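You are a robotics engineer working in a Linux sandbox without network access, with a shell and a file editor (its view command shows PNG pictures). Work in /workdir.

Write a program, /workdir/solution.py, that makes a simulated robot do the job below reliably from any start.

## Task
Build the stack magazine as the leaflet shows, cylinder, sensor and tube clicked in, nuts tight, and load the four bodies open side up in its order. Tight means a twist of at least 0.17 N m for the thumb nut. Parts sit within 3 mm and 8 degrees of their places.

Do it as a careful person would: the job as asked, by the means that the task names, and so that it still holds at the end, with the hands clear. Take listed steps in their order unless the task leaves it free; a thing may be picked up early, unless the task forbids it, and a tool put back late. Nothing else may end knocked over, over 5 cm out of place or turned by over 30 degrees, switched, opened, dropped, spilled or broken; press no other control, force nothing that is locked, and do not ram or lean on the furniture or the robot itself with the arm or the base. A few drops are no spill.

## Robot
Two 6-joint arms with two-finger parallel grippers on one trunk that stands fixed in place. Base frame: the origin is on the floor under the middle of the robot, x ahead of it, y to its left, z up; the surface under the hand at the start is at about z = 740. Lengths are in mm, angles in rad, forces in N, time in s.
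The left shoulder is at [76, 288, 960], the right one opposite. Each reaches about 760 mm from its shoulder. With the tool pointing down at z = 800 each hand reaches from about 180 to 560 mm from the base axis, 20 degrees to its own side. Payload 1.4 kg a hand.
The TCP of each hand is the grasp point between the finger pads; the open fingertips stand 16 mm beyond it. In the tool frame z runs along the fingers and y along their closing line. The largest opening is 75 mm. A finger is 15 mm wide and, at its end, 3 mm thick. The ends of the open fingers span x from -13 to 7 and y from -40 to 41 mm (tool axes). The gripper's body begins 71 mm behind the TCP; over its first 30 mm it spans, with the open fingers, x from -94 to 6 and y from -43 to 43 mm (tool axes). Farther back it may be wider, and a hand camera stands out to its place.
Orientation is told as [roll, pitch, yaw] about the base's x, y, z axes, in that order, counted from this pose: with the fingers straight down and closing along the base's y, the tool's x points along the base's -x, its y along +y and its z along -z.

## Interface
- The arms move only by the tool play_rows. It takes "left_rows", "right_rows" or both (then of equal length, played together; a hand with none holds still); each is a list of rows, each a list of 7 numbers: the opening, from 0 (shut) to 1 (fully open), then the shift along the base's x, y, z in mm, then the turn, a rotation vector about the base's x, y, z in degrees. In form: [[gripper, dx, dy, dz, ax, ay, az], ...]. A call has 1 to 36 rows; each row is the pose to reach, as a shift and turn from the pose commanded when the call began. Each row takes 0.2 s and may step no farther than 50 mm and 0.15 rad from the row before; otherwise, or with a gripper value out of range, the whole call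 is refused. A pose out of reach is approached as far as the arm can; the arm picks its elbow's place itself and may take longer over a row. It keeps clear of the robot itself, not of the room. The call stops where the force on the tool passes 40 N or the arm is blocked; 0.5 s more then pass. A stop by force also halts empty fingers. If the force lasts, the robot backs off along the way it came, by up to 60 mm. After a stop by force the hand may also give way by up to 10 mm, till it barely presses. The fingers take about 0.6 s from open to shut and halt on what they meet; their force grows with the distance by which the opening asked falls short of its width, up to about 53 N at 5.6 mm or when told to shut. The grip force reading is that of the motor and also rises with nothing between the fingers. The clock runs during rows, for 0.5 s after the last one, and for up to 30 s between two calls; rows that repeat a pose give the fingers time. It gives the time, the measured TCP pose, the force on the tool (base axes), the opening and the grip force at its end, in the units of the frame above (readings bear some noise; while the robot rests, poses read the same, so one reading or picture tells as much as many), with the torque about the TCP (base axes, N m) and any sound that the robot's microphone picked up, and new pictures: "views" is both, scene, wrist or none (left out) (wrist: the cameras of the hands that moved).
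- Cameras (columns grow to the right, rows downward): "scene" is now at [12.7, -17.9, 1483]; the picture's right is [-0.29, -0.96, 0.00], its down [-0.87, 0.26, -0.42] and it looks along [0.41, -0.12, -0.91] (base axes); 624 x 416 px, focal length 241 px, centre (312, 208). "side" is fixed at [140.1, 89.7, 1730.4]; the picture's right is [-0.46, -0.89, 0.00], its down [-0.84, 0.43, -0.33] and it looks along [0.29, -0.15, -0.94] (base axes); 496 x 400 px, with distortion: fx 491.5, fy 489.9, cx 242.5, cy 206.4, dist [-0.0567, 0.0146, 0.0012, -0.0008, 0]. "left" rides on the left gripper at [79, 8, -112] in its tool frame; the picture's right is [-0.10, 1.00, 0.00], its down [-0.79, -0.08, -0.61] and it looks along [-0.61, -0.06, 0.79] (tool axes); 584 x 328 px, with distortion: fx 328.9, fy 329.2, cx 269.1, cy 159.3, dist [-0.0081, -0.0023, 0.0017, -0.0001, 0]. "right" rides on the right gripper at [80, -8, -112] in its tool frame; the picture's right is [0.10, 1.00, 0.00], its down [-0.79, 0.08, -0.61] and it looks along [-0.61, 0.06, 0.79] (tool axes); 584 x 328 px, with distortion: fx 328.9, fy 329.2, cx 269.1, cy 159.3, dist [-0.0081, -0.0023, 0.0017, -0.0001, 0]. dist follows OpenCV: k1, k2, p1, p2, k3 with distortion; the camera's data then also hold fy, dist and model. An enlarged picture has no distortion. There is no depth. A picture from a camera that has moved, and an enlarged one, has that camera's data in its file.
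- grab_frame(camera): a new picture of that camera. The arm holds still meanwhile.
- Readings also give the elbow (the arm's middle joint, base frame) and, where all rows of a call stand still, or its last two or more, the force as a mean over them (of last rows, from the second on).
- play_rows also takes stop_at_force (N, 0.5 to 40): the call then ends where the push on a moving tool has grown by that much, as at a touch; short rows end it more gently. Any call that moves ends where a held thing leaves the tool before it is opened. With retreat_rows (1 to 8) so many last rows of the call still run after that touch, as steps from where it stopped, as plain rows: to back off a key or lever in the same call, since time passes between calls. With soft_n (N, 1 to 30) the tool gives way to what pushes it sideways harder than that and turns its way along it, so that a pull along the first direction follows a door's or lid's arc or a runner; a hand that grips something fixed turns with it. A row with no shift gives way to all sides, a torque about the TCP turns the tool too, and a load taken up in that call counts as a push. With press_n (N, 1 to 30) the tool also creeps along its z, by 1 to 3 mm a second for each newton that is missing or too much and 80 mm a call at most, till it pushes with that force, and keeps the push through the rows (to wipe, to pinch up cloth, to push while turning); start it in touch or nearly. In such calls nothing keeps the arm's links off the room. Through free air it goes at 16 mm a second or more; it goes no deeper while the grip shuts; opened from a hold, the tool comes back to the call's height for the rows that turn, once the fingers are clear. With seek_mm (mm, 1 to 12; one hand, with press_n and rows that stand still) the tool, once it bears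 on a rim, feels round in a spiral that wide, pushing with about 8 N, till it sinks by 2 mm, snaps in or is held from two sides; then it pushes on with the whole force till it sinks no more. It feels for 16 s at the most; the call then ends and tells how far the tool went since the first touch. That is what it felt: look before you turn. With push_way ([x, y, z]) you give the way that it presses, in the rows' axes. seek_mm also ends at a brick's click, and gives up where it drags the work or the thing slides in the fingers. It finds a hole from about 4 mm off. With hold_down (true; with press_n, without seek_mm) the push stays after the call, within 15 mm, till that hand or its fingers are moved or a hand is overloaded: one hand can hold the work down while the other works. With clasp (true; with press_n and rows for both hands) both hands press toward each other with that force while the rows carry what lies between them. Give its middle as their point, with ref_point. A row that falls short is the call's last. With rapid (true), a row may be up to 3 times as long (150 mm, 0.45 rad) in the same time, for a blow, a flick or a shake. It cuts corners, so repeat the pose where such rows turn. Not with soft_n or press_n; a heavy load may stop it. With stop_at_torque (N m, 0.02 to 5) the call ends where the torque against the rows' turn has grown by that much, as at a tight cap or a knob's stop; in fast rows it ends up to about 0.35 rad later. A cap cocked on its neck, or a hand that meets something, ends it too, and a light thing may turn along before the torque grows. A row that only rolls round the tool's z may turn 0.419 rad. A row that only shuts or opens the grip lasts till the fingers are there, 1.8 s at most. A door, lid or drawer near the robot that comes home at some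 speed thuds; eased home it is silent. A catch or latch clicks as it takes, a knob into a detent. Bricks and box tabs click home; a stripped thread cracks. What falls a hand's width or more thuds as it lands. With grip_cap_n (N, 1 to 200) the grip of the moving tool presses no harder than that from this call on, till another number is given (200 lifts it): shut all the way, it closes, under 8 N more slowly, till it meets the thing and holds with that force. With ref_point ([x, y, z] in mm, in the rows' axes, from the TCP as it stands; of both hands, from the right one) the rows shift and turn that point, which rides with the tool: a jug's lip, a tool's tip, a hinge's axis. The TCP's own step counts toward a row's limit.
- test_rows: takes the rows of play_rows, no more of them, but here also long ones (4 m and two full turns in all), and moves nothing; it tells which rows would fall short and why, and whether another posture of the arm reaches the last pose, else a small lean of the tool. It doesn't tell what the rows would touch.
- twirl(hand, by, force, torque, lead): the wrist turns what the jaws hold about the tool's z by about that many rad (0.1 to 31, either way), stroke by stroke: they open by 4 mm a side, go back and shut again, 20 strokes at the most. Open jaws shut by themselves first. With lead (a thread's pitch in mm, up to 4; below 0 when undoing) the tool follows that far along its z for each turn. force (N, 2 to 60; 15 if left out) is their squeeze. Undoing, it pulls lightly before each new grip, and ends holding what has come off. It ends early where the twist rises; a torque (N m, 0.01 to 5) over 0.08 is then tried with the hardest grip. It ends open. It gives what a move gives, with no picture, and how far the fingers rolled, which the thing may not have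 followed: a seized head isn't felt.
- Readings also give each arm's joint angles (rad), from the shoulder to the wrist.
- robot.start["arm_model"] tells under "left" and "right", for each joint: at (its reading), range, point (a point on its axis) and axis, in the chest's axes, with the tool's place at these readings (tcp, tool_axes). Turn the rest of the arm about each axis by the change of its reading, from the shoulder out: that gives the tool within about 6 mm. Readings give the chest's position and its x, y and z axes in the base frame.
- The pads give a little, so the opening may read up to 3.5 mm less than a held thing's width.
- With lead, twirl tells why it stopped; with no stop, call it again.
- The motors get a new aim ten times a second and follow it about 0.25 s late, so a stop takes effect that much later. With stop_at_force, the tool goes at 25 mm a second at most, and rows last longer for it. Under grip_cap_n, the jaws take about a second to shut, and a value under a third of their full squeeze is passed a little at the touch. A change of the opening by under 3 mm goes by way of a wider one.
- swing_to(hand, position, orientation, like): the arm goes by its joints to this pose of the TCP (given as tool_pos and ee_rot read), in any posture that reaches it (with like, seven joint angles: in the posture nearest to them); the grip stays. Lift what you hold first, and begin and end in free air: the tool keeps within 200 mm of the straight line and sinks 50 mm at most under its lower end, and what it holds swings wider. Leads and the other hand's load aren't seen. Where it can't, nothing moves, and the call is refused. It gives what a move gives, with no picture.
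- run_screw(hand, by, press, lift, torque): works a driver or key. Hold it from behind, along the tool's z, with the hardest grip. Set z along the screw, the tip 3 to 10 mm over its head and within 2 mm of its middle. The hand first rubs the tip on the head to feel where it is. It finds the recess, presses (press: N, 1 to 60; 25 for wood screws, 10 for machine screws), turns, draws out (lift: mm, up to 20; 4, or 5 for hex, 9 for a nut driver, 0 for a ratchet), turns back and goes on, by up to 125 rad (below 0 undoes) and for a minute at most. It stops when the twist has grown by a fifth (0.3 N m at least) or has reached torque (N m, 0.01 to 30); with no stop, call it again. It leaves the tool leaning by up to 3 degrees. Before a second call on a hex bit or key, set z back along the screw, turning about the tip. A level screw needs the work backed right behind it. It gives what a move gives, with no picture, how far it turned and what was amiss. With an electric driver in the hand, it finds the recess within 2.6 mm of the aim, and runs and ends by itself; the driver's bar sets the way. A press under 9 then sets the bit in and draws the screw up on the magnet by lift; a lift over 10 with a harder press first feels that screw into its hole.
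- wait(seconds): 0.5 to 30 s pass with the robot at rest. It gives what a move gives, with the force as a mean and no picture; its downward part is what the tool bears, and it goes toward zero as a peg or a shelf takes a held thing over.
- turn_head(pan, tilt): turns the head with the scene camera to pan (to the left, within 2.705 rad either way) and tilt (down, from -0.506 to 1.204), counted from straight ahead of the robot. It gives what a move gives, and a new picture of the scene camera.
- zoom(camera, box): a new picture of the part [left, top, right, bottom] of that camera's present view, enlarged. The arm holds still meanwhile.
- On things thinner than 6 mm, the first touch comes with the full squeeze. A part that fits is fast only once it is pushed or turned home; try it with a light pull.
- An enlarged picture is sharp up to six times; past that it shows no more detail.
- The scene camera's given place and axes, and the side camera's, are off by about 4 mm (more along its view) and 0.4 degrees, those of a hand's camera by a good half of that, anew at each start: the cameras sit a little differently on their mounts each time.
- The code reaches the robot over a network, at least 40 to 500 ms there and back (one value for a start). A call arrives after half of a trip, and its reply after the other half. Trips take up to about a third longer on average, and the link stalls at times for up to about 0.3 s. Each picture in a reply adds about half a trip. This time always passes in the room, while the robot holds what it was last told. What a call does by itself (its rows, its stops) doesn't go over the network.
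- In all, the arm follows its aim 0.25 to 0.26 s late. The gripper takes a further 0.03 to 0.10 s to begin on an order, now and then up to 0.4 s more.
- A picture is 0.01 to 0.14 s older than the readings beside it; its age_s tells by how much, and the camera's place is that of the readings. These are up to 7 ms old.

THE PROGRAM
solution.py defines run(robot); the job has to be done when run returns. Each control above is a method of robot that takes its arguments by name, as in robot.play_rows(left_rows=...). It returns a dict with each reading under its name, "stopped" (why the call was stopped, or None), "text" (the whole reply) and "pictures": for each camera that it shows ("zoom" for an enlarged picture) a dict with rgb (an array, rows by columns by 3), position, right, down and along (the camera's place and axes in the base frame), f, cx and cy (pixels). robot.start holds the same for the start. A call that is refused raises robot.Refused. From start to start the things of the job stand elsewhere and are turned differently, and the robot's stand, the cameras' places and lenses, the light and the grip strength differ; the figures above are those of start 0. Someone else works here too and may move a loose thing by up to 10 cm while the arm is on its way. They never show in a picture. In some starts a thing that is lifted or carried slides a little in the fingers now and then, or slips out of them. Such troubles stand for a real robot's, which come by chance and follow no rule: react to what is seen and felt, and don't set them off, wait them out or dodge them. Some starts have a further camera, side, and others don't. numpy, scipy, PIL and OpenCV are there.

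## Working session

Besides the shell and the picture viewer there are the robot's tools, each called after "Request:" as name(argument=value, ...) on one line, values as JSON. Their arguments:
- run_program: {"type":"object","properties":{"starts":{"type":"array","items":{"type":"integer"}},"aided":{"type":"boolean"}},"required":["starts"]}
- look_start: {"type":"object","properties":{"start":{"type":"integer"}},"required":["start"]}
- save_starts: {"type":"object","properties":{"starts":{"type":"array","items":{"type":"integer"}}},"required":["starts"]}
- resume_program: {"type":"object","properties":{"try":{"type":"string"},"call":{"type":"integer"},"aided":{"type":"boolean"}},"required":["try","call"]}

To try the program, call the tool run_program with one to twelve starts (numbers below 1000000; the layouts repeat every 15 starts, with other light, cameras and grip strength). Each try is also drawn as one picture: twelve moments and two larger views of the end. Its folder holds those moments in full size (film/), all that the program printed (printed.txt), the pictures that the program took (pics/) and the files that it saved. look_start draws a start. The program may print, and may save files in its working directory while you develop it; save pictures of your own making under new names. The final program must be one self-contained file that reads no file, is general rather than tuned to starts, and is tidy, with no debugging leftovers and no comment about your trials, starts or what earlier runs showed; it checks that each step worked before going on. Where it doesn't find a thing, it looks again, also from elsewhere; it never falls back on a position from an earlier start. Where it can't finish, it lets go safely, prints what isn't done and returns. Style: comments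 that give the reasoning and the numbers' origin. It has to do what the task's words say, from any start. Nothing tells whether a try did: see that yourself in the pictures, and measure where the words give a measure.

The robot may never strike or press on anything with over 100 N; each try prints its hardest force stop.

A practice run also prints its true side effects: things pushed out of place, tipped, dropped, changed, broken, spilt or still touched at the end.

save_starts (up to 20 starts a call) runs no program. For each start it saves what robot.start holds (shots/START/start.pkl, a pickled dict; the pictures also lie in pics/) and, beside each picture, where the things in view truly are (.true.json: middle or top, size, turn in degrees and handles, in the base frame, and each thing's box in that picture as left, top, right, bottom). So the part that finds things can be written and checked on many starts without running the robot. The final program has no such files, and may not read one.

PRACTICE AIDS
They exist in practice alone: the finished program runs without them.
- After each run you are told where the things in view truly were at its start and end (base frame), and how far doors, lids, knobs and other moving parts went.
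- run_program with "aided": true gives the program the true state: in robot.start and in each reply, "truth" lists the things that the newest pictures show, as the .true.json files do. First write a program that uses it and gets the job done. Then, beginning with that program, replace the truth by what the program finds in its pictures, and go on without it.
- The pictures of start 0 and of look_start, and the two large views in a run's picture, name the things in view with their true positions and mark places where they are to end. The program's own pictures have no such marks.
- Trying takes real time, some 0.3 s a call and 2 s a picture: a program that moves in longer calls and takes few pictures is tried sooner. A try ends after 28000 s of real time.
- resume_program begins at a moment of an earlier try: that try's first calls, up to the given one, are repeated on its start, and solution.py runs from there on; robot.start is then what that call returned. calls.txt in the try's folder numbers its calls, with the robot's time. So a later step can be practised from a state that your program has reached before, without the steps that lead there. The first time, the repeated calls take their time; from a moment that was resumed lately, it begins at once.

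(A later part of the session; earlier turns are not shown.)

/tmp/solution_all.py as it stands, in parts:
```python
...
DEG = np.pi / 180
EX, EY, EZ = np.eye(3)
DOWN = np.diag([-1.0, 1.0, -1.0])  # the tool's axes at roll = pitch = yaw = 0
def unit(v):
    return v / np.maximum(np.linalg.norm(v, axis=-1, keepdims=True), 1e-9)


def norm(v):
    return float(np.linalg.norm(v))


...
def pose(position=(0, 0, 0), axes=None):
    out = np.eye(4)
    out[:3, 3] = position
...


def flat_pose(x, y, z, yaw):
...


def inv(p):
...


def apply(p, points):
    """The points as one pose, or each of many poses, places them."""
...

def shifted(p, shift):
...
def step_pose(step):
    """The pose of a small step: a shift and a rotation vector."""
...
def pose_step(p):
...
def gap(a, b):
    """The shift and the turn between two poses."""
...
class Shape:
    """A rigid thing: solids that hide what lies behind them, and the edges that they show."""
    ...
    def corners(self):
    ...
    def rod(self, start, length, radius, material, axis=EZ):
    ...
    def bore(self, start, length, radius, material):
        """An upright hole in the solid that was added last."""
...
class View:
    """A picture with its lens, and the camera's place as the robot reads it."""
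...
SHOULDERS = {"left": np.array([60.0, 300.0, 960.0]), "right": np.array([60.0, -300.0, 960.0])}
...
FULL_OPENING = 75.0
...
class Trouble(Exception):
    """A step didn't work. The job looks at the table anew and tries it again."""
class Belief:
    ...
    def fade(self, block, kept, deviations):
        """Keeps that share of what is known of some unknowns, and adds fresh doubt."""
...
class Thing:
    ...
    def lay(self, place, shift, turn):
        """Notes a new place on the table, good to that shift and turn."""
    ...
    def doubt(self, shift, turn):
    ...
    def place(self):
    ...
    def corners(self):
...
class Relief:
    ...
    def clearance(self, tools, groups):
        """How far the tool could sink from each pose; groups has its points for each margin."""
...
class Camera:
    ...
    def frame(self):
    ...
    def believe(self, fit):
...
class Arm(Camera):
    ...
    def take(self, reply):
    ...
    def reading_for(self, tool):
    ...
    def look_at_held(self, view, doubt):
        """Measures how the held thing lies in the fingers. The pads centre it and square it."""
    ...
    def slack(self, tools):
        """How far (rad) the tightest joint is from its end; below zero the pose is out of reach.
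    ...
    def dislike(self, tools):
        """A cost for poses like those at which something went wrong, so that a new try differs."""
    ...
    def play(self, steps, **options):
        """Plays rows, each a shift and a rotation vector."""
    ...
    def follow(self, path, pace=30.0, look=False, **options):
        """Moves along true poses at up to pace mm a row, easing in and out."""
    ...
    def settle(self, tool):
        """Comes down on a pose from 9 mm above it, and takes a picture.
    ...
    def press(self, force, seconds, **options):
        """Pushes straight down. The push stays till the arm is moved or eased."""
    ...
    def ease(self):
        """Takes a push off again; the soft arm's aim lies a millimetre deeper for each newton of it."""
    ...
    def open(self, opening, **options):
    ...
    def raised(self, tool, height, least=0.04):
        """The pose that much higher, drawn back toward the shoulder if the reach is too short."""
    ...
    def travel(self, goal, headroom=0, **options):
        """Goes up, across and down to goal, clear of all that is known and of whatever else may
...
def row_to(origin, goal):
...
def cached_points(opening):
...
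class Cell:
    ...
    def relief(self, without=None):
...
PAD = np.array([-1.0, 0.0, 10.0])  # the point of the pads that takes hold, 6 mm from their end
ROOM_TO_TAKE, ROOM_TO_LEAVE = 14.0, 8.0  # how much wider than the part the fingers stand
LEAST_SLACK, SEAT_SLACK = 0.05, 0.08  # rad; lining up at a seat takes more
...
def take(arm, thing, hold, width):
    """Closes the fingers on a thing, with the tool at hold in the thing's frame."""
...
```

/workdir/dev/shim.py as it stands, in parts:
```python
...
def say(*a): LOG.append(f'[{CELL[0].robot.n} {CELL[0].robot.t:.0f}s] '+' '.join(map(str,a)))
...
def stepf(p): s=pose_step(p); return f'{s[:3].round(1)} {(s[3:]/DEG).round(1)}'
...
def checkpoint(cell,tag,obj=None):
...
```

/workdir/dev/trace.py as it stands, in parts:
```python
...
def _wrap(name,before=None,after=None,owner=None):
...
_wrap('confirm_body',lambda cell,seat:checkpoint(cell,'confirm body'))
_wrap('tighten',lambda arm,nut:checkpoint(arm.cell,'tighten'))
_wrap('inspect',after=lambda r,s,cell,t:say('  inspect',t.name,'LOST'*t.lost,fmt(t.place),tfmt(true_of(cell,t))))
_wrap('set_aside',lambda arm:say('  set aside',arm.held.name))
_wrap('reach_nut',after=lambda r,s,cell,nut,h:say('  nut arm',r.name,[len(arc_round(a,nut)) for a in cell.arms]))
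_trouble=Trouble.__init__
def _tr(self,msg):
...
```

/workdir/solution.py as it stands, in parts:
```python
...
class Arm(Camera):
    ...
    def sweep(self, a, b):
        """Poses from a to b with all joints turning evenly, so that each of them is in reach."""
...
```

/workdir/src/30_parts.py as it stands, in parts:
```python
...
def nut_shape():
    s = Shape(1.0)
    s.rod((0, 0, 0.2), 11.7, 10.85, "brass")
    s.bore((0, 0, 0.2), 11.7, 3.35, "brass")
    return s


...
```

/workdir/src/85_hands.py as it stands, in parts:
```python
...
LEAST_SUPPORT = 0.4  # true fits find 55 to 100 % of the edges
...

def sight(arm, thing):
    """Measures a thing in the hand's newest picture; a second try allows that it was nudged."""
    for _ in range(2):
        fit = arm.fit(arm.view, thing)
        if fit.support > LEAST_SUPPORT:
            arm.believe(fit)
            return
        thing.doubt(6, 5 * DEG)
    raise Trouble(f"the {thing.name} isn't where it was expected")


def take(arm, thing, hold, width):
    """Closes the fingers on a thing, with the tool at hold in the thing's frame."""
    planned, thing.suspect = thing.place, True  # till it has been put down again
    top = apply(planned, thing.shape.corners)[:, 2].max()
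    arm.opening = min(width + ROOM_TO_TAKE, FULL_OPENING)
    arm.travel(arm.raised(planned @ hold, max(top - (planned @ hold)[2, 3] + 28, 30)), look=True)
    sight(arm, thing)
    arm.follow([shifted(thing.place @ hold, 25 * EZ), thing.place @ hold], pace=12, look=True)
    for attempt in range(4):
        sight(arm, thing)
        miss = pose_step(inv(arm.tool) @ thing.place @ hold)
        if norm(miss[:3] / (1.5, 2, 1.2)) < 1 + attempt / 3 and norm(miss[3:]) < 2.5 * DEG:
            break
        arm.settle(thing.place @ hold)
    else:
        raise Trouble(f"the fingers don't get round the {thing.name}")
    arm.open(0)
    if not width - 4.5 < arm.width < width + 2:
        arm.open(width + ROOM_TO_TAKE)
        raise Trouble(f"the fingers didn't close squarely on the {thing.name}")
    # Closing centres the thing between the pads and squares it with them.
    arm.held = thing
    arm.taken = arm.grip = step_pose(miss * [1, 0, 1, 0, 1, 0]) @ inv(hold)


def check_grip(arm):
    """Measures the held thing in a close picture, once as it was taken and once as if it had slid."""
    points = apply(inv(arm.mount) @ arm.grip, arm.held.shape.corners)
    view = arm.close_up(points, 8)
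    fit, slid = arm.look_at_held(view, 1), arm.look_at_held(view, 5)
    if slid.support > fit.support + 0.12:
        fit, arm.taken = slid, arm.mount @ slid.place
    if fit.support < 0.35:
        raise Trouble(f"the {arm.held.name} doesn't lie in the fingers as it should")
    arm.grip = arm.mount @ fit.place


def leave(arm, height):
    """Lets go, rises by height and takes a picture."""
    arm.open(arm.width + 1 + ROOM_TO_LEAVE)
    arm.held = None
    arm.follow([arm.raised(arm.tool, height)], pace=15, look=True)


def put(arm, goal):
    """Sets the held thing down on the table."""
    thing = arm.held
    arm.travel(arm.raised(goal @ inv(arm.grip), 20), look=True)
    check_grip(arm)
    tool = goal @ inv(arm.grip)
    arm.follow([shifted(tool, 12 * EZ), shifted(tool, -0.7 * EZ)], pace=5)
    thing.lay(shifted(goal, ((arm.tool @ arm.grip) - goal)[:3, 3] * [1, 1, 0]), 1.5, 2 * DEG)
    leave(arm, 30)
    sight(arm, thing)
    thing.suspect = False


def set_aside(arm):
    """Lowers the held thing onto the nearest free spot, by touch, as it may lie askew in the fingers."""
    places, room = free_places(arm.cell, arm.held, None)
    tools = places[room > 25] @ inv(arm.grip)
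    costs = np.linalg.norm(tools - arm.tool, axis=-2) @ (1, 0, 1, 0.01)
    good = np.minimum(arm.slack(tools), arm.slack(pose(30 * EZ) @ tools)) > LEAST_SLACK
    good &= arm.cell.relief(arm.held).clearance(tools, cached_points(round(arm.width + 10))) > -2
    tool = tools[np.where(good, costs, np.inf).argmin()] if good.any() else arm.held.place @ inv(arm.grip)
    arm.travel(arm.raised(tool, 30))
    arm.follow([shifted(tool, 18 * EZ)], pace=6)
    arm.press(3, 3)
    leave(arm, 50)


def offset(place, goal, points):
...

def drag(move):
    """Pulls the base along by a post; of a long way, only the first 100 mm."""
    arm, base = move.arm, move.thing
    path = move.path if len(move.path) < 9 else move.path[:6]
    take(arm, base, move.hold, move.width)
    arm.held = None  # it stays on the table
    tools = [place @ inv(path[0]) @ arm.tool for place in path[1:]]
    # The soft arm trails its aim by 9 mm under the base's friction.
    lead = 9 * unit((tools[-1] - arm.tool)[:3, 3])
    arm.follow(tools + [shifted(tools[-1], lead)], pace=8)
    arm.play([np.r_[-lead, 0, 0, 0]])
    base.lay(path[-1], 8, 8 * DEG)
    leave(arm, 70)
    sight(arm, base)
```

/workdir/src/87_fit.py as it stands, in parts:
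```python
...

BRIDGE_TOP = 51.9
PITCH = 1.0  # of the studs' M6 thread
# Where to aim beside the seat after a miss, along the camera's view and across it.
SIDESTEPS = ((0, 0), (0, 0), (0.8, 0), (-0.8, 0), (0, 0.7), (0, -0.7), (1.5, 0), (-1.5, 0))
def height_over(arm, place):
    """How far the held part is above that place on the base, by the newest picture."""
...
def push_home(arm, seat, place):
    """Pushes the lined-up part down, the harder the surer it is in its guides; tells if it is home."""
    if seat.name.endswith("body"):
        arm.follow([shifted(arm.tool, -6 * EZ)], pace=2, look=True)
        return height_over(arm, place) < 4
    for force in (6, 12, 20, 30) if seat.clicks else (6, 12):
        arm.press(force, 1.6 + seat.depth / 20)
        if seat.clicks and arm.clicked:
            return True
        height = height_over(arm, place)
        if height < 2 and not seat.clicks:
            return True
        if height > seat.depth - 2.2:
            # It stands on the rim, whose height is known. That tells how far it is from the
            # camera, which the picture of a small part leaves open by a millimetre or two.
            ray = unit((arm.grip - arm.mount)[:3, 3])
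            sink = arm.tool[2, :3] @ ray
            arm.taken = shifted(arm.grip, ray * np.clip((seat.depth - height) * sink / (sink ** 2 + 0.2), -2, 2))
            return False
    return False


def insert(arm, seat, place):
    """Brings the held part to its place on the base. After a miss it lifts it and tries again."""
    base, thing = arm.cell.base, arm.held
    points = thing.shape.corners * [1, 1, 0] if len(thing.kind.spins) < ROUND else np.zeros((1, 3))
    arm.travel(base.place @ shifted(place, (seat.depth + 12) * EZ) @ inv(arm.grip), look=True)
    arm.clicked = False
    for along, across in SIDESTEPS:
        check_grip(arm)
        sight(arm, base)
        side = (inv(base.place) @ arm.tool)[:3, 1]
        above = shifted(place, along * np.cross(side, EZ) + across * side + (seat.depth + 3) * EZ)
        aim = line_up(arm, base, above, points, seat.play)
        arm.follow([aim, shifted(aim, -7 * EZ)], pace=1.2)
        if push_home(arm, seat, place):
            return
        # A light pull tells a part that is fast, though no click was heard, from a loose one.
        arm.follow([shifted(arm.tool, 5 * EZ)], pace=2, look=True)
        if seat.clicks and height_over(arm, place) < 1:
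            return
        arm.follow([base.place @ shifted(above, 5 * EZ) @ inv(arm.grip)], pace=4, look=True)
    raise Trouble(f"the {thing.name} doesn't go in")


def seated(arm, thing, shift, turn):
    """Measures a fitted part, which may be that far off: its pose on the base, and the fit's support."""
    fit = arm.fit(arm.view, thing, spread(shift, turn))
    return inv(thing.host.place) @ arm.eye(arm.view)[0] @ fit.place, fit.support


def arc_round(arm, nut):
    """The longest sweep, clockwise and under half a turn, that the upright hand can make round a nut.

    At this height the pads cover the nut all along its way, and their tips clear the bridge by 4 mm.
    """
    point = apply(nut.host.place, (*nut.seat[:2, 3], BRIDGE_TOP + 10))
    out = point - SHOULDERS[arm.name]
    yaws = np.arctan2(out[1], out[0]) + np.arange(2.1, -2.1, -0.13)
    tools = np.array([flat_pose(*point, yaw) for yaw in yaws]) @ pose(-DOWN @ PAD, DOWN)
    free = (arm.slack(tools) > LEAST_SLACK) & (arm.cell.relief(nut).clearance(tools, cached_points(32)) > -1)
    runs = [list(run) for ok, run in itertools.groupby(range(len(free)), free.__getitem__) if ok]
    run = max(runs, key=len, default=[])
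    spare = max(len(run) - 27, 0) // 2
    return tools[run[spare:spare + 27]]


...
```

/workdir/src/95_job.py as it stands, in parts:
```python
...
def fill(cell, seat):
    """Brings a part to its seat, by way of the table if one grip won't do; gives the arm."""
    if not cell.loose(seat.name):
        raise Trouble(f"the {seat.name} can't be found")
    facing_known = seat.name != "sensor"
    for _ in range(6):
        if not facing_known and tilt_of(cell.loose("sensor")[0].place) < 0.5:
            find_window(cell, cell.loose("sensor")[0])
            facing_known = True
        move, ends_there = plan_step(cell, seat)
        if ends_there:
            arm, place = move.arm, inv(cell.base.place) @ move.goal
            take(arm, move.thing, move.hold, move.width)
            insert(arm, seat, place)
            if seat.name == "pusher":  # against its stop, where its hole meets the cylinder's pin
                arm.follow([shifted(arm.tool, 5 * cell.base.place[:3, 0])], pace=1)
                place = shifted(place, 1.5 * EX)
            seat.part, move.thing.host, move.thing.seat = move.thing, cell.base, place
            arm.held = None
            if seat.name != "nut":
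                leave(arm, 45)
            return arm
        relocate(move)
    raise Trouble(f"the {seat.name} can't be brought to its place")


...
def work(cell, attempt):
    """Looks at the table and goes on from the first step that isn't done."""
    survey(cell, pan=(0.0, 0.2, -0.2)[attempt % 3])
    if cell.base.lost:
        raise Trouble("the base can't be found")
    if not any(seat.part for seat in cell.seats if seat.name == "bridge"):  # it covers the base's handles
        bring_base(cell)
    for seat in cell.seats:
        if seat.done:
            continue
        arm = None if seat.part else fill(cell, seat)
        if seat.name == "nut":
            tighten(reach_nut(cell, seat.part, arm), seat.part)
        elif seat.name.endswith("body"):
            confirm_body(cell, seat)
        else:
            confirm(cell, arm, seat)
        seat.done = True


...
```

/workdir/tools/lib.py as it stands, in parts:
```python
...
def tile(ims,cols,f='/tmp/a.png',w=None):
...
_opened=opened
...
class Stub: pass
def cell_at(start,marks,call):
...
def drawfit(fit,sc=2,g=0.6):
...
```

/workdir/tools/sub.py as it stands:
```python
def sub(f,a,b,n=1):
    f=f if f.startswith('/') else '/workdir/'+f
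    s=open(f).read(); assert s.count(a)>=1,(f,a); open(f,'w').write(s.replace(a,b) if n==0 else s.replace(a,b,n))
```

View /tmp/a.png

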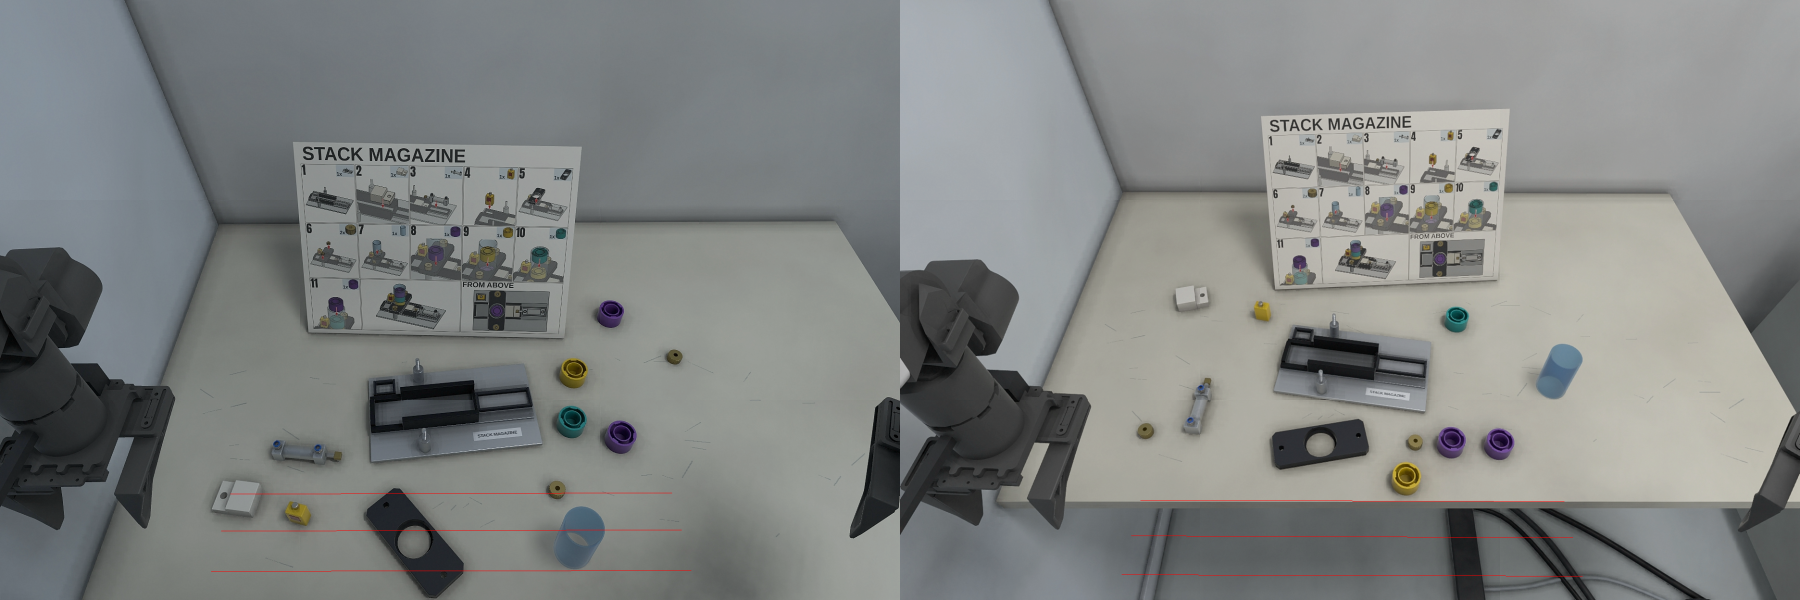

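```bash
cd /workdir; export OMP_NUM_THREADS=1; cat > /tmp/q.py <<'E'
exec(open('/workdir/tools/lib.py').read())
import re
def nut(mat,r=10.85,h=11.7):
    s = Shape(1.0); s.rod((0, 0, 0.2), h, r, "brass"); s.bore((0, 0, 0.2), h, 3.35, mat); return s
ims=[]
for d in sorted(glob.glob('/workdir/runs/032_*')):
    d=d.split('/')[-1]; tr=open(f'/workdir/runs/{d}/trace.txt').read()
    calls=[int(m) for m in re.findall(r'\[(\d+) \d+s\]\s+held nut d1',tr)]
    if not calls: continue
    start,log,marks=_opened(d)
    for c in calls[:4]:
        cell=cell_at(start,marks,c); p=log[c][2]['pictures']['zoom']; p['rgb']=cv2.imdecode(p['rgb'],1); v=View(p)
        arm=[a for a in cell.arms if a.name==log[c][1]['camera']][0]; arm.take(log[c-1][2])
        if abs(arm.reading[2,2])<0.995: continue
        t=Stub(); arm.held=t; arm.taken=inv(pose(np.array([0,0,8])-DOWN@PAD,DOWN)); out=f'{d[-2:]} {c} w{arm.width}'
        for mat in ('hole','brass'):
            t.shape=nut(mat)
            for dd in (1,5):
                f=arm.look_at_held(v,dd); out+=f' | {f.support:.2f} {pose_step(arm.mount@f.place@inv(arm.taken))[:3].round(1)}'
                if mat=='brass' and dd==1 and len(ims)<12 and c==calls[0]: ims.append(drawfit(f,1))
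        print(out)
tile(ims,4,w=(450,300))
E
python3 /tmp/q.py
```

```text
45 134 w20.6 | 0.58 [-0.9 -0.1 -0.7] | 0.77 [-5.   0.1  3.2] | 0.63 [-0.8 -0.1 -0.7] | 0.77 [-5.   0.1  3.2]
45 143 w20.5 | 0.03 [ 1.  -0.1  0.6] | 0.29 [2.7 0.2 2.6] | 0.04 [ 0.6 -0.   0.4] | 0.44 [-7.8  0.5 -3.4]
45 230 w20.4 | 0.53 [-0.2 -0.  -0.2] | 0.67 [-3.5  0.   3.6] | 0.61 [-0.2 -0.1 -0.2] | 0.66 [-3.5  0.1  3.6]
45 238 w20.4 | 0.52 [-0.3 -0.  -0.1] | 0.69 [-5.3  0.2  5.6] | 0.63 [-0.3 -0.  -0.1] | 0.76 [-5.3  0.1  5.3]
46 143 w20.7 | 0.68 [-0.4 -0.   0.1] | 0.34 [ 6.4 -4.9 -4.1] | 0.70 [-0.3 -0.   0.1] | 0.37 [ 6.2 -4.9 -2.9]
46 220 w20.2 | 0.64 [-0.8 -0.1 -0.4] | 0.71 [-3.5 -0.3  2.5] | 0.50 [-0.6  0.  -0.3] | 0.33 [1.3 3.2 4.6]
48 123 w20.5 | 0.64 [0.  0.  0.4] | 0.75 [-2.4 -0.2  3. ] | 0.59 [0.4 0.  0.2] | 0.69 [-2.6 -0.2  3.1]
48 204 w20.4 | 0.66 [-0.8  0.1 -0.5] | 0.74 [-3.5 -0.1  2.1] | 0.66 [-0.8  0.1 -0.4] | 0.69 [-1.8  0.1 -0.3]
49 37 w20.3 | 0.74 [-0.1 -0.1 -0. ] | 0.75 [-2.5 -0.3  2.1] | 0.91 [-0.2 -0.1  0. ] | 0.92 [-2.4 -0.3  2. ]
49 210 w20.1 | 0.51 [-0.2 -0.1 -0.3] | 0.47 [-6.8 -0.5 -2.7] | 0.56 [-0.2 -0.1 -0.3] | 0.56 [-6.8 -0.5 -2.7]
49 290 w20.4 | 0.66 [-0.6  0.  -0.4] | 0.76 [-3.4 -0.2  2.1] | 0.61 [-0.5  0.  -0.4] | 0.74 [-3.4 -0.2  2.1]
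51 234 w20.6 | 0.55 [-0.  0. -0.] | 0.49 [-6.8  0.6 -2.3] | 0.57 [-0.  0. -0.] | 0.58 [-6.7  0.6 -2.4]
52 143 w20.8 | 0.61 [0.  0.  0.1] | 0.68 [-2.1  0.2  1.7] | 0.67 [0.  0.  0.1] | 0.73 [-2.1  0.2  1.6]
52 228 w20.8 | 0.27 [-0.5 -0.1 -0.2] | 0.52 [-5.7  0.3 -2.7] | 0.22 [-0.6 -0.1 -0.3] | 0.61 [-5.7  0.2 -2.6]
52 237 w20.8 | 0.28 [ 0.  -0.1  0.1] | 0.52 [-1.7 -0.2 -9.5] | 0.50 [ 0.8 -0.   0.7] | 0.59 [-1.7 -0.2 -9.4]
52 271 w20.5 | 0.50 [-0.  -0.1  0.1] | 0.65 [-4.   0.2  5.1] | 0.59 [-0.  -0.1  0.1] | 0.68 [-4.   0.1  5.1]
55 132 w20.5 | 0.59 [-0.4 -0.  -0.2] | 0.51 [-6.3 -0.6 -2.8] | 0.58 [-0.4 -0.  -0.2] | 0.61 [-6.6 -0.6 -2.4]
55 213 w20.8 | 0.47 [ 0.2 -0.1  0.1] | 0.61 [-3.2  0.1  3.4] | 0.53 [ 0.2 -0.1  0.1] | 0.64 [-3.2  0.2  3.3]
56 229 w20.4 | 0.61 [-0.8  0.  -0.6] | 0.74 [-3.6  0.2  1.8] | 0.56 [-0.8  0.1 -0.6] | 0.72 [-3.6  0.2  1.7]
56 337 w20.6 | 0.69 [0.5 0.1 0.7] | 0.72 [-0.7  0.1  1.6] | 0.70 [0.6 0.1 0.7] | 0.71 [-0.7  0.1  1.6]
57 118 w20.9 | 0.73 [-0.1 -0.   0.3] | 0.71 [-1.3 -0.2  1.9] | 0.70 [-0.  -0.   0.3] | 0.69 [-1.2 -0.2  1.9]
57 199 w20.3 | 0.61 [-0.   0.1  0.2] | 0.62 [-1.4  0.1  1.3] | 0.69 [-0.   0.   0.2] | 0.70 [-1.4  0.2  1.3]
```

View /tmp/a.png

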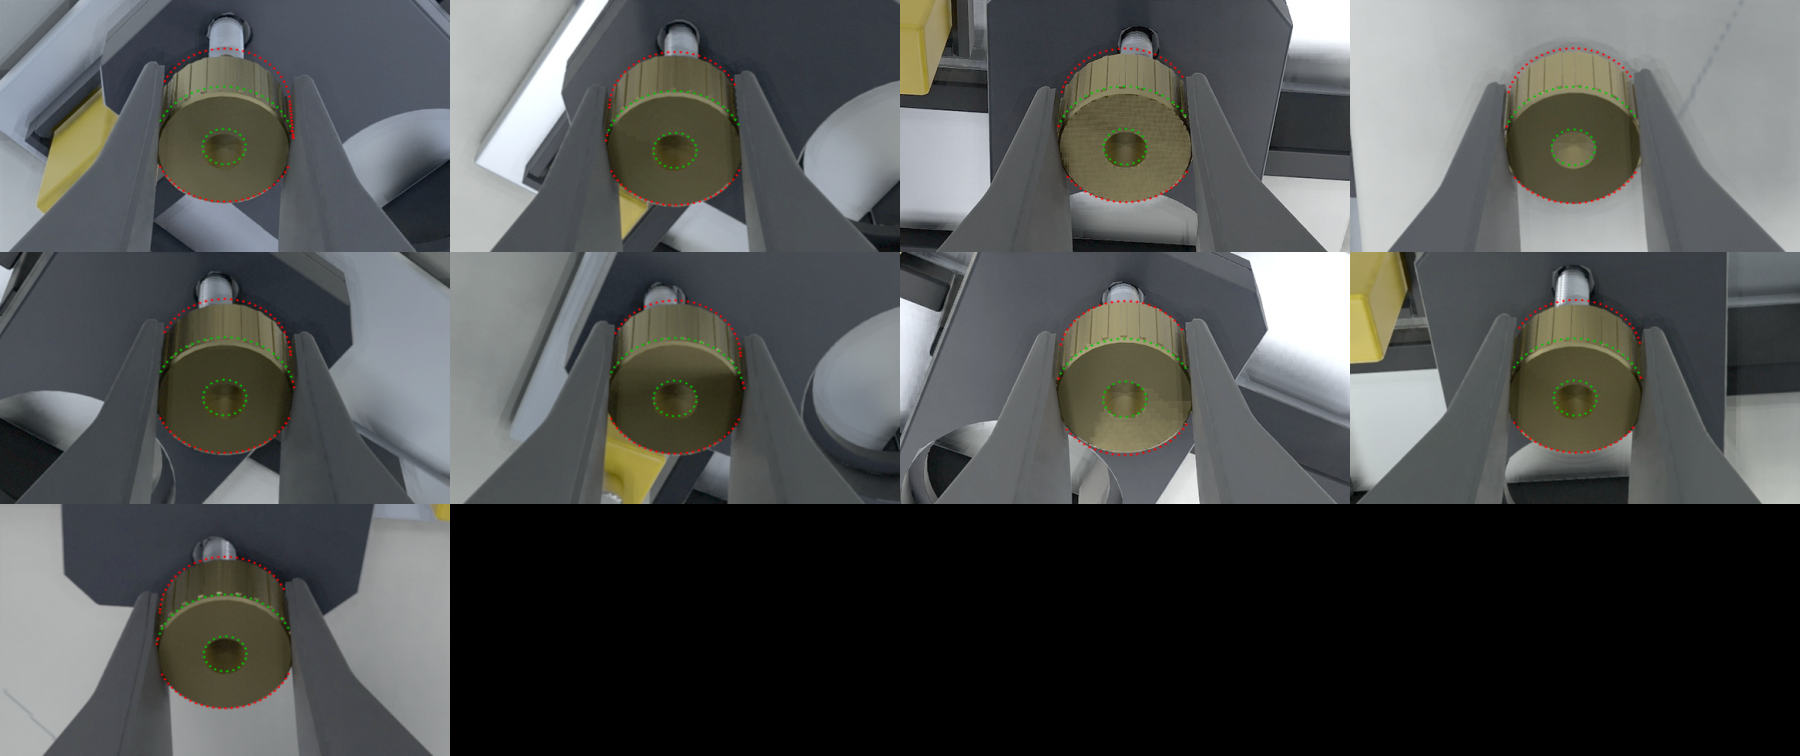

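```bash
cd /workdir; export OMP_NUM_THREADS=1; cat > /tmp/q.py <<'E'
exec(open('/workdir/tools/lib.py').read())
import re
def nut(mat,r,z0,z1,top=None):
    s = Shape(1.0); s.rod((0, 0, z0), z1-z0, r, "brass"); s.bore((0, 0, z0), z1-z0, 3.35, mat)
    if top: s.rod((0,0,z1),12-z1,top,'brass'); s.bore((0,0,z1),12-z1,3.35,mat)
    return s
data=[]
for d in sorted(glob.glob('/workdir/runs/032_*')):
    d=d.split('/')[-1]; tr=open(f'/workdir/runs/{d}/trace.txt').read()
    calls=[int(m) for m in re.findall(r'\[(\d+) \d+s\]\s+held nut d1',tr)]
    if not calls: continue
    start,log,marks=_opened(d)
    for c in calls[:4]:
        if (d[-2:],c) in (('45',143),('52',237)): continue
        cell=cell_at(start,marks,c); p=log[c][2]['pictures']['zoom']; p['rgb']=cv2.imdecode(p['rgb'],1); v=View(p)
        arm=[a for a in cell.arms if a.name==log[c][1]['camera']][0]; arm.take(log[c-1][2]); arm.reply=None; cell.robot=None
        if abs(arm.reading[2,2])>0.995: data.append((arm,v))
pickle.dump([(a.mount,a.width,v.__dict__) for a,v in data],open('/tmp/nuts.pkl','wb'))
for par in (('brass',10.85,0.2,11.9),('brass',10.9,1,11.2),('brass',11,1,11),('brass',11,1.2,10.8),('brass',10.9,1,11,10),('hole',10.9,1,11,10),('brass',11,1.3,11,10),('brass',11,1.5,11.3)):
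    R=[]
    for arm,v in data:
        t=Stub(); arm.held=t; arm.taken=inv(pose(np.array([0,0,8])-DOWN@PAD,DOWN)); t.shape=nut(*par)
        R.append([np.r_[f.support,pose_step(arm.mount@f.place@inv(arm.taken))[:3]] for f in (arm.look_at_held(v,1),arm.look_at_held(v,5))])
    R=np.array(R); print(par,'d1',R[:,0].mean(0),R[:,0].std(0),'min',R[:,0,0].min().round(2),'d5',np.median(R[:,1],0),R[:,1].std(0),'gain max',(R[:,1,0]-R[:,0,0]).max().round(2))
E
python3 /tmp/q.py
```

```text
('brass', 10.85, 0.2, 11.9) d1 [ 0.61 -0.23 -0.01 -0.08] [0.12 0.37 0.05 0.32] min 0.22 d5 [ 0.69 -3.31  0.14  1.8 ] [0.13 2.97 1.34 2.63] gain max 0.38
('brass', 10.9, 1, 11.2) d1 [ 0.66 -0.48 -0.01 -0.28] [0.13 0.43 0.05 0.28] min 0.18 d5 [ 0.68 -1.63  0.03 -0.74] [0.14 2.69 1.7  1.88] gain max 0.43
('brass', 11, 1, 11) d1 [ 0.68 -0.46 -0.01 -0.22] [0.08 0.48 0.05 0.32] min 0.54 d5 [ 0.68 -2.37 -0.03 -0.1 ] [0.1  2.53 1.08 1.89] gain max 0.2
('brass', 11, 1.2, 10.8) d1 [ 0.66 -0.47 -0.   -0.35] [0.07 0.44 0.05 0.34] min 0.48 d5 [ 0.66 -2.06 -0.1  -0.1 ] [0.12 2.52 1.38 1.89] gain max 0.13
('brass', 10.9, 1, 11, 10) d1 [ 0.77 -0.47 -0.01 -0.43] [0.05 0.44 0.05 0.36] min 0.67 d5 [ 0.77 -0.73 -0.03 -1.63] [0.13 2.68 0.23 1.31] gain max 0.05
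('hole', 10.9, 1, 11, 10) d1 [ 0.75 -0.47 -0.02 -0.43] [0.05 0.46 0.05 0.37] min 0.67 d5 [ 0.73 -0.44 -0.02 -0.95] [0.16 3.   0.25 1.57] gain max 0.03
('brass', 11, 1.3, 11, 10) d1 [ 0.75 -0.44 -0.   -0.33] [0.05 0.47 0.05 0.35] min 0.65 d5 [ 0.76 -0.92  0.01 -0.72] [0.12 2.41 0.24 1.6 ] gain max 0.1
('brass', 11, 1.5, 11.3) d1 [ 0.68 -0.3  -0.   -0.14] [0.07 0.46 0.05 0.33] min 0.54 d5 [ 0.69 -2.18 -0.    0.15] [0.1  2.54 1.07 1.84] gain max 0.15
```

```bash
cd /workdir; export OMP_NUM_THREADS=1; cat > /tmp/e4.py <<'E'
exec(open('/workdir/tools/sub.py').read())
sub('src/30_parts.py','''    s.rod((0, 0, 0.2), 11.7, 10.85, "brass")
    s.bore((0, 0, 0.2), 11.7, 3.35, "brass")
''','''    for bottom, height, radius in ((1.1, 9.9, 10.95), (11, 1, 10)):  # its edges are chamfered
        s.rod((0, 0, bottom), height, radius, "brass")
        s.bore((0, 0, bottom), height, 3.35, "hole")
''')
f='src/85_hands.py'
def cut(f,x,y,new):
    a=open('/workdir/'+f).read(); i=a.index(x); j=a.index(y,i) if y else len(a)
    open('/workdir/'+f,'w').write(a[:i]+new+a[j:])
cut(f,'def sight(','def check_grip(','''def sight(arm, thing):
    """Measures a thing in the hand's newest picture. A second try allows that it was nudged, or
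    that the arm is farther off than usual."""
    for _ in range(2):
        fit = arm.fit(arm.view, thing)
        if fit.support > LEAST_SUPPORT:
            arm.believe(fit)
            return
        thing.doubt(6, 5 * DEG)
        arm.belief.fade(arm.foot, 1, [4] * 3)
    raise Trouble(f"the {thing.name} isn't where it was expected")


def take(arm, thing, hold, width):
    """Closes the fingers on a thing, with the tool at hold in the thing's frame."""
    thing.suspect = True  # till it has been put down again
    height = max(thing.corners[:, 2].max() - (thing.place @ hold)[2, 3] + 28, 30)
    arm.opening = min(width + ROOM_TO_TAKE, FULL_OPENING)
    arm.travel(arm.raised(thing.place @ hold, height), look=True)
    sight(arm, thing)
    if gap(arm.tool, arm.raised(thing.place @ hold, height))[0] > 5:  # a large correction is checked first
        arm.follow([arm.raised(thing.place @ hold, height - 5)], pace=15, look=True)
        sight(arm, thing)
    arm.follow([shifted(thing.place @ hold, 25 * EZ), thing.place @ hold], pace=12, look=True)
    for attempt in range(5):
        sight(arm, thing)
        miss = pose_step(inv(arm.tool) @ thing.place @ hold)
        if norm(miss[:3] / (1.5, 2, 1.2)) < 1 + attempt / 3 and norm(miss[3:]) < 2.5 * DEG:
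            break
        if attempt == 4 or (arm.reply[arm.name + "_wrist_force"][2] > 12 and miss[2] > 3):
            raise Trouble(f"the fingers don't get round the {thing.name}")
        arm.settle(thing.place @ hold)
    arm.open(0)
    if not width - 4.5 < arm.width < width + 2:
        arm.open(width + ROOM_TO_TAKE)
        raise Trouble(f"the fingers didn't close squarely on the {thing.name}")
    # Closing centres the thing between the pads and squares it with them.
    arm.held = thing
    arm.taken = arm.grip = step_pose(miss * [1, 0, 1, 0, 1, 0]) @ inv(hold)


''')
cut(f,'def leave(','def put(','''def leave(arm, height):
    """Lets go, rises by height and takes a picture."""
    arm.held = None
    arm.open(arm.width + 1 + ROOM_TO_LEAVE)
    above = arm.raised(arm.tool, height)
    try:
        arm.follow([above], pace=15, look=True)
    except Trouble:  # the first rows only took a load off, or a finger brushed the part
        arm.follow([above], pace=15, look=True)


''')
sub(f,'''    arm.press(3, 3)
    leave(arm, 50)
''','''    arm.press(3, 3)
    arm.held.lay(arm.tool @ arm.grip, 4, 10 * DEG)
    leave(arm, 50)
''')
cut(f,'def drag(',None,'''def drag(move):
    """Pulls the base along by a post; of a long way, only the first 100 mm."""
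    arm, base = move.arm, move.thing
    path = move.path if len(move.path) < 9 else move.path[:6]
    take(arm, base, move.hold, move.width)
    arm.held = None  # it stays on the table
    tools = [place @ inv(path[0]) @ arm.tool for place in path]
    # The soft arm trails its aim by 9 mm under the base's friction, and by more at times.
    lead = 9 * unit((tools[-1] - arm.tool)[:3, 3])
    with contextlib.suppress(Trouble):
        arm.follow(tools[1:] + [shifted(tools[-1], lead)], pace=8)
    if not arm.reply["stopped"]:
        arm.play([np.r_[-lead, 0, 0, 0]])
    k = np.argmin([gap(tool, arm.tool)[0] for tool in tools])
    base.lay(shifted(path[k], (arm.tool - tools[k])[:3, 3] * [1, 1, 0]), 8, 8 * DEG)
    leave(arm, 70)
    sight(arm, base)
''')
f='src/87_fit.py'
sub(f,'''        arm.press(force, 1.6 + seat.depth / 20)
''','''        arm.press(force, 1.6 + seat.depth / 20, views="wrist")
''')
sub(f,'''        if height < 2 and not seat.clicks:
''','''        if height < 2.6 and not seat.clicks:
''')
sub(f,'''        if push_home(arm, seat, place):
            return
''','''        home = push_home(arm, seat, place)
        if not seat.name.endswith("body"):
            arm.ease()
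        if home:
            return
''')
sub(f,'''        if seat.clicks and height_over(arm, place) < 1:
''','''        if seat.clicks and (arm.clicked or height_over(arm, place) < 1):
''')
sub(f,'''def seated(arm''','''def push_to_stop(arm):
    """Slides the held pusher to the end of its channel, where its hole meets the cylinder's pin."""
    base, start = arm.cell.base, arm.tool
    way = base.place[:3, 0]
    for pushed in (4, 6.5, 9, 11.5):
        arm.follow([shifted(arm.tool, (4 if pushed == 4 else 2.5) * way)], pace=1, look=True)
        base.doubt(1, 0.5 * DEG)
        sight(arm, base)
        if (inv(base.place) @ arm.tool @ arm.grip)[0, 3] > PUSHER_STOP - 1.2:
            break
    # The soft arm would spring forward as the fingers open.
    arm.follow([shifted(arm.tool, min((arm.tool - start)[:3, 3] @ way + 2 - pushed, 0) * way)], pace=2)


def seated(arm''')
sub(f,'''BRIDGE_TOP = 51.9
''','''BRIDGE_TOP = 51.9
PUSHER_STOP = 4.8  # the pusher's x on the base when it touches the end of its channel
''')
cut(f,'def arc_round(',None,'''def round_nut(nut, yaws):
    """The upright tool's poses round a nut on its stud. At this height the pads cover the nut all
    along its way, and their tips clear the bridge by 4 mm."""
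    point = apply(nut.host.place, (*nut.seat[:2, 3], BRIDGE_TOP + 10))
    return np.array([flat_pose(*point, yaw) for yaw in yaws]).reshape(-1, 4, 4) @ pose(-DOWN @ PAD, DOWN)


def arc_round(arm, nut):
    """The yaws of the longest sweep, clockwise and about half a turn, that a hand can make round a nut."""
    out = nut.place[:3, 3] - SHOULDERS[arm.name]
    yaws = np.arctan2(out[1], out[0]) + np.arange(2.1, -2.1, -0.13)
    tools = round_nut(nut, yaws)
    free = (arm.slack(tools) > LEAST_SLACK) & (arm.cell.relief(nut).clearance(tools, cached_points(32)) > -1)
    runs = [list(run) for ok, run in itertools.groupby(range(len(free)), free.__getitem__) if ok]
    run = max(runs, key=len, default=[])
    spare = max(len(run) - 27, 0) // 2
    return yaws[run[spare:spare + 27]]


def reach_nut(cell, nut, holder):
    """Brings round a nut the fingers that can turn it the farthest; gives that arm and its sweep.
    holder is the arm that has just put the nut on its stud, if any."""
    arcs = {arm: arc_round(arm, nut) for arm in cell.arms}
    arm = max(arcs, key=lambda arm: len(arcs[arm]) * (1.4 if arm is holder else 1)
              / (1 + arm.dislike(round_nut(nut, arcs[arm][4:5])).sum()))
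    yaws = arcs[arm]
    if len(yaws) < 8:
        raise Trouble("no hand has room to turn the nut")
    if arm is holder and min(gap(arm.tool, tool)[1] for tool in round_nut(nut, yaws)) < 0.3:
        return arm, yaws
    if holder:
        leave(holder, 45)
    arm.opening = 32
    arm.travel(arm.raised(round_nut(nut, yaws)[4], 25), look=True)
    sight(arm, cell.base)
    arm.settle(shifted(round_nut(nut, yaws)[4], 14 * EZ))
    sight(arm, cell.base)
    arm.follow([round_nut(nut, yaws)[4]], pace=4)
    return arm, yaws


def regrip(arm, nut, yaws):
    """Opens the fingers, takes them back round the nut to the first of these yaws, and shuts them."""
    base = nut.host
    here = np.argmin([gap(arm.tool, tool)[1] for tool in round_nut(nut, yaws)])
    moved = arm.reply["stopped"] or gap(arm.tool, round_nut(nut, yaws)[here])[0] > 4
    arm.open(32, **({"views": "wrist"} if moved else {}))
    if moved:  # a hard twist may have taken the loose base along
        base.doubt(3, 3 * DEG)
        sight(arm, base)
    arm.follow(round_nut(nut, yaws[here::-1]), pace=40, look=True)
    for attempt in range(3):
        base.doubt(0.5, 0.3 * DEG)
        sight(arm, base)
        if gap(arm.tool, round_nut(nut, yaws)[0])[0] < 3 + attempt:
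            break
        arm.settle(round_nut(nut, yaws)[0])
    place, support = seated(arm, nut, (0.2, 0.2, 2), 0.5 * DEG)
    if support > LEAST_SUPPORT:
        nut.seat = shifted(nut.seat, (place - nut.seat)[2, 3] * EZ)
    arm.open(0)
    if not 18 < arm.width < 24:
        raise Trouble("the fingers didn't close squarely on the nut")


def turn_nut(arm, nut, turns, **options):
    """Turns the gripped nut clockwise through these angles; gives the twist that is felt at the end."""
    axis, tool = pose(nut.place[:3, 3]), arm.tool
    tools = [axis @ flat_pose(0, 0, -PITCH * turn / (2 * np.pi), -turn) @ inv(axis) @ tool for turn in turns]
    reply = arm.play([row_to(arm.reading, arm.reading_for(tool)) for tool in tools], **options)
    return reply[arm.name + "_moment"][2]


def tighten(arm, yaws, nut):
    """Runs a nut down its stud, stroke by stroke, and pulls it tight.

    Once it bears on the bridge the twist grows by 1 N m for each rad, and at about 0.4 N m the
    pads slip, which spares the thread. A stroke's stop at 0.3 N m includes the joints' friction,
    so a pull of 0.55 rad follows, and the twist must then stand well over the 0.17 N m asked for.
    """
    free, bears = [0.06], False  # the twist that is felt while the nut runs freely
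    for _ in range(500 // (len(yaws) - 4)):  # 10 turns; the thread takes 6
        regrip(arm, nut, yaws)
        if bears:
            if turn_nut(arm, nut, np.minimum(0.05 * np.arange(1, 14), 0.55)) - np.median(free) > 0.22:
                return leave(arm, 45)
            bears = False
        else:
            twist = turn_nut(arm, nut, 0.13 * np.arange(1, len(yaws) - 3), stop_at_torque=0.3)
            hard = arm.reply["stopped"] or twist - np.median(free) > 0.2
            free += [] if hard else [twist]
            bears = hard and nut.seat[2, 3] < BRIDGE_TOP + 2.5  # its height is seen to about 1.5 mm
    raise Trouble("the nut doesn't get tight")
''')
f='src/95_job.py'
sub(f,'''            if seat.name == "pusher":  # against its stop, where its hole meets the cylinder's pin
                arm.follow([shifted(arm.tool, 5 * cell.base.place[:3, 0])], pace=1)
                place = shifted(place, 1.5 * EX)
''','''            if seat.name == "pusher":
                push_to_stop(arm)
                place[0, 3] = PUSHER_STOP - 0.5
''')
sub(f,'tighten(reach_nut(cell, seat.part, arm), seat.part)','tighten(*reach_nut(cell, seat.part, arm), seat.part)')
sub('dev/trace.py',"lambda arm,nut:checkpoint(arm.cell,'tighten')","lambda arm,yaws,nut:checkpoint(arm.cell,'tighten')")
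sub('dev/trace.py',"say('  nut arm',r.name,","say('  nut arm',r[0].name,")
sub('dev/trace.py',"_trouble=Trouble","_wrap('push_to_stop',after=lambda r,s,arm:say('    pushed to',stepf(inv(arm.cell.base.place)@arm.tool@arm.grip),arm.reply[arm.name+'_wrist_force']))\n_wrap('ease',after=lambda r,s,arm:say('    eased',arm.reply[arm.name+'_wrist_force']),owner=Arm)\n_trouble=Trouble")
E
python3 /tmp/e4.py; grep -h "nut h" runs/032_*/trace.txt | cut -c1-100 | head -60; grep -n -B3 -A3 "window can't" runs/032_*/trace.txt | cut -c1-170 | grep -v "search\|SURVEY"
```

```text
[219 736s]     nut h 52.01 rows 23 twist -0.12 stopped in row 19 (left hand):
[220 738s]     nut h 51.63 rows 9 twist 0.36 
[278 920s]     nut h 55.58 rows 23 twist -0.14 stopped in row 15 (right hand)
[312 1021s]     nut h 52.02 rows 23 twist -0.08 stopped in row 5 (right hand):
[313 1024s]     nut h 51.93 rows 9 twist 0.4 
[211 709s]     nut h 52.30 rows 23 twist -0.02 stopped in row 21 (left hand):
[212 712s]     nut h 51.89 rows 9 twist 0.59 
[290 976s]     nut h 52.04 rows 23 twist -0.2 stopped in row 18 (left hand):
[291 979s]     nut h 51.70 rows 9 twist 0.42 
[195 676s]     nut h 52.16 rows 23 twist -0.1 stopped in row 19 (left hand):
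[196 679s]     nut h 51.79 rows 9 twist 0.51 
[275 949s]     nut h 51.79 rows 23 twist -0.1 stopped in row 19 (left hand):
[276 952s]     nut h 51.43 rows 9 twist 0.31 
[276 901s]     nut h 51.69 rows 9 twist 0.06 
[281 917s]     nut h 51.62 rows 23 twist -0.12 stopped in row 16 (left hand):
[282 919s]     nut h 51.32 rows 9 twist 0.7 
[361 1175s]     nut h 52.35 rows 23 twist -0.06 stopped in row 19 (left hand):
[362 1177s]     nut h 51.98 rows 9 twist 0.26 
[367 1189s]     nut h 52.05 rows 23 twist -0.24 stopped in row 2 (left hand): 
[368 1191s]     nut h 52.04 rows 9 twist 0.5 
[295 864s]     nut h 51.65 rows 9 twist 0.05 
[302 886s]     nut h 50.38 rows 9 twist 0.03 
[219 740s]     nut h 52.25 rows 23 twist 0.01 stopped in row 20 (left hand):
[220 743s]     nut h 51.87 rows 9 twist 0.62 
[401 1286s]     nut h 52.39 rows 23 twist -0.08 stopped in row 19 (right hand)
[402 1288s]     nut h 52.02 rows 9 twist 0.6 
[204 670s]     nut h 51.88 rows 23 twist -0.1 stopped in row 19 (left hand):
[205 672s]     nut h 51.51 rows 9 twist 0.27 
[283 912s]     nut h 53.46 rows 23 twist -0.1 stopped in row 19 (right hand)
[287 921s]     nut h 52.94 rows 23 twist -0.14 stopped in row 2 (right hand):
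[291 927s]     nut h 52.84 rows 23 twist -0.19 stopped in row 3 (right hand):
[295 933s]     nut h 53.05 rows 23 twist -0.12 stopped in row 3 (right hand):
[299 939s]     nut h 52.91 rows 23 twist -0.23 stopped in row 3 (right hand):
[303 945s]     nut h 52.99 rows 23 twist -0.16 stopped in row 3 (right hand):
[307 951s]     nut h 52.70 rows 23 twist -0.14 stopped in row 3 (right hand):
[311 957s]     nut h 52.87 rows 23 twist -0.35 stopped in row 3 (right hand):
[315 963s]     nut h 52.78 rows 23 twist -0.15 stopped in row 3 (right hand):
[319 969s]     nut h 52.74 rows 23 twist -0.06 stopped in row 3 (right hand):
[323 975s]     nut h 52.90 rows 23 twist -0.19 stopped in row 3 (right hand):
[327 981s]     nut h 52.84 rows 23 twist -0.09 stopped in row 3 (right hand):
[331 987s]     nut h 52.73 rows 23 twist -0.25 stopped in row 2 (right hand):
[335 993s]     nut h 52.72 rows 23 twist -0.16 stopped in row 3 (right hand):
[339 999s]     nut h 52.74 rows 23 twist -0.22 stopped in row 2 (right hand):
[343 1006s]     nut h 52.88 rows 23 twist -0.19 stopped in row 3 (right hand):
[347 1012s]     nut h 52.84 rows 23 twist -0.26 stopped in row 2 (right hand):
[351 1018s]     nut h 52.82 rows 23 twist -0.17 stopped in row 3 (right hand):
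[355 1024s]     nut h 53.01 rows 23 twist -0.14 stopped in row 2 (right hand):
[359 1029s]     nut h 52.81 rows 23 twist -0.15 stopped in row 3 (right hand):
[363 1035s]     nut h 52.85 rows 23 twist -0.14 stopped in row 3 (right hand):
[367 1041s]     nut h 53.13 rows 23 twist -0.17 stopped in row 3 (right hand):
[371 1048s]     nut h 52.94 rows 23 twist -0.03 stopped in row 3 (right hand):
[375 1054s]     nut h 52.97 rows 23 twist -0.25 stopped in row 3 (right hand):
[379 1060s]     nut h 52.76 rows 23 twist -0.08 stopped in row 3 (right hand):
[383 1066s]     nut h 52.90 rows 23 twist -0.25 stopped in row 3 (right hand):
[387 1072s]     nut h 52.94 rows 23 twist -0.14 stopped in row 3 (right hand):
[391 1079s]     nut h 53.00 rows 23 twist -0.28 stopped in row 3 (right hand):
[395 1085s]     nut h 52.81 rows 23 twist -0.1 stopped in row 3 (right hand):
[399 1091s]     nut h 52.80 rows 23 twist -0.18 stopped in row 3 (right hand):
[403 1097s]     nut h 52.91 rows 23 twist -0.19 stopped in row 3 (right hand):
[407 1103s]     nut h 52.99 rows 23 twist -0.23 stopped in row 2 (right hand):
runs/032_start45/trace.txt-97-[83 329s]     lined in 3 [-0.4  0.5 -0. ] [-0.2  0.1  0.2]
runs/032_start45/trace.txt-98-[84 332s]    ~ snap 
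runs/032_start45/trace.txt-99-[87 338s]   seated [0.7 0.1 1. ] [-0.3  0.  -0.1] 0.65 TRUE [462.0, -35.0] z[758.0, 790.0] yaw -53.0 tilt 0
runs/032_start45/trace.txt:100:[90 352s] !!!!! TROUBLE the sensor's window can't be made out < run work fill new find_window
--
runs/032_start46/trace.txt-95-[97 303s] -- drag None base [394.8  88.8 740. ] yaw 73.7 tilt 0.0 TRUE [398.0, 90.0] z[740.0, 803.0] yaw 74.0 tilt 0
runs/032_start46/trace.txt-96-[98 327s]     fit left cylinder sup 0.56 innov [0.3 0.2 0.2] [-0.8 -0.5  0.1]
runs/032_start46/trace.txt-97-[98 327s]   seated [0.3 0.2 0.2] [-0.8 -0.5  0.1] 0.56 TRUE [416.0, 152.0] z[758.0, 790.0] yaw 74.0 tilt 0
runs/032_start46/trace.txt:98:[99 331s] !!!!! TROUBLE the sensor's window can't be made out < run work fill new find_window
--
runs/032_start51/trace.txt-204-[187 532s] -- drag None base [453.6 -84.4 740. ] yaw -11.7 tilt 0.0 TRUE [460.0, -85.0] z[740.0, 803.0] yaw -11.0 tilt 0
runs/032_start51/trace.txt-205-[188 549s]   seated [-0.5 -0.1 -0.4] [0.  0.4 0. ] 0.69 TRUE [523.0, -98.0] z[758.0, 790.0] yaw -11.0 tilt 0
runs/032_start51/trace.txt:206:[189 553s] !!!!! TROUBLE the sensor's window can't be made out < run work fill new find_window
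--
runs/032_start53/trace.txt-75-[97 330s]    ~ snap 
runs/032_start53/trace.txt-76-[99 333s]   seated [-0.1  0.1  0.6] [-0.2  0.8  0.2] 0.89 TRUE [463.0, -106.0] z[758.0, 790.0] yaw -39.0 tilt 0
runs/032_start53/trace.txt-77-[100 338s]     fit left sensor sup 0.60 innov [-1.1 -1.1  1.4] [-0.1 -0.1  0.1]
runs/032_start53/trace.txt:78:[100 338s] !!!!! TROUBLE the sensor's window can't be made out < run work fill new find_window
--
runs/032_start53/trace.txt-96-[113 346s]     fit scene sensor sup 0.26 innov [-0.   2.  -0.8] [-1.  0.  0.]
runs/032_start53/trace.txt-98-[113 346s] -- drag None base [409.5 -65.6 740. ] yaw -38.8 tilt 0.0 TRUE [413.0, -65.0] z[740.0, 803.0] yaw -39.0 tilt 0
runs/032_start53/trace.txt:99:[114 367s] !!!!! TROUBLE the sensor's window can't be made out < run work fill new find_window
runs/032_start53/trace.txt-100-[116 370s] !!!!! TROUBLE the left arm finds no free way < work survey survey park travel
runs/032_start53/trace.txt-101-[118 374s] !!!!! TROUBLE the left arm finds no free way < work survey survey park travel
runs/032_start53/trace.txt-102-[118 374s] !!!!! TROUBLE the left arm finds no free way < work survey survey park travel
```

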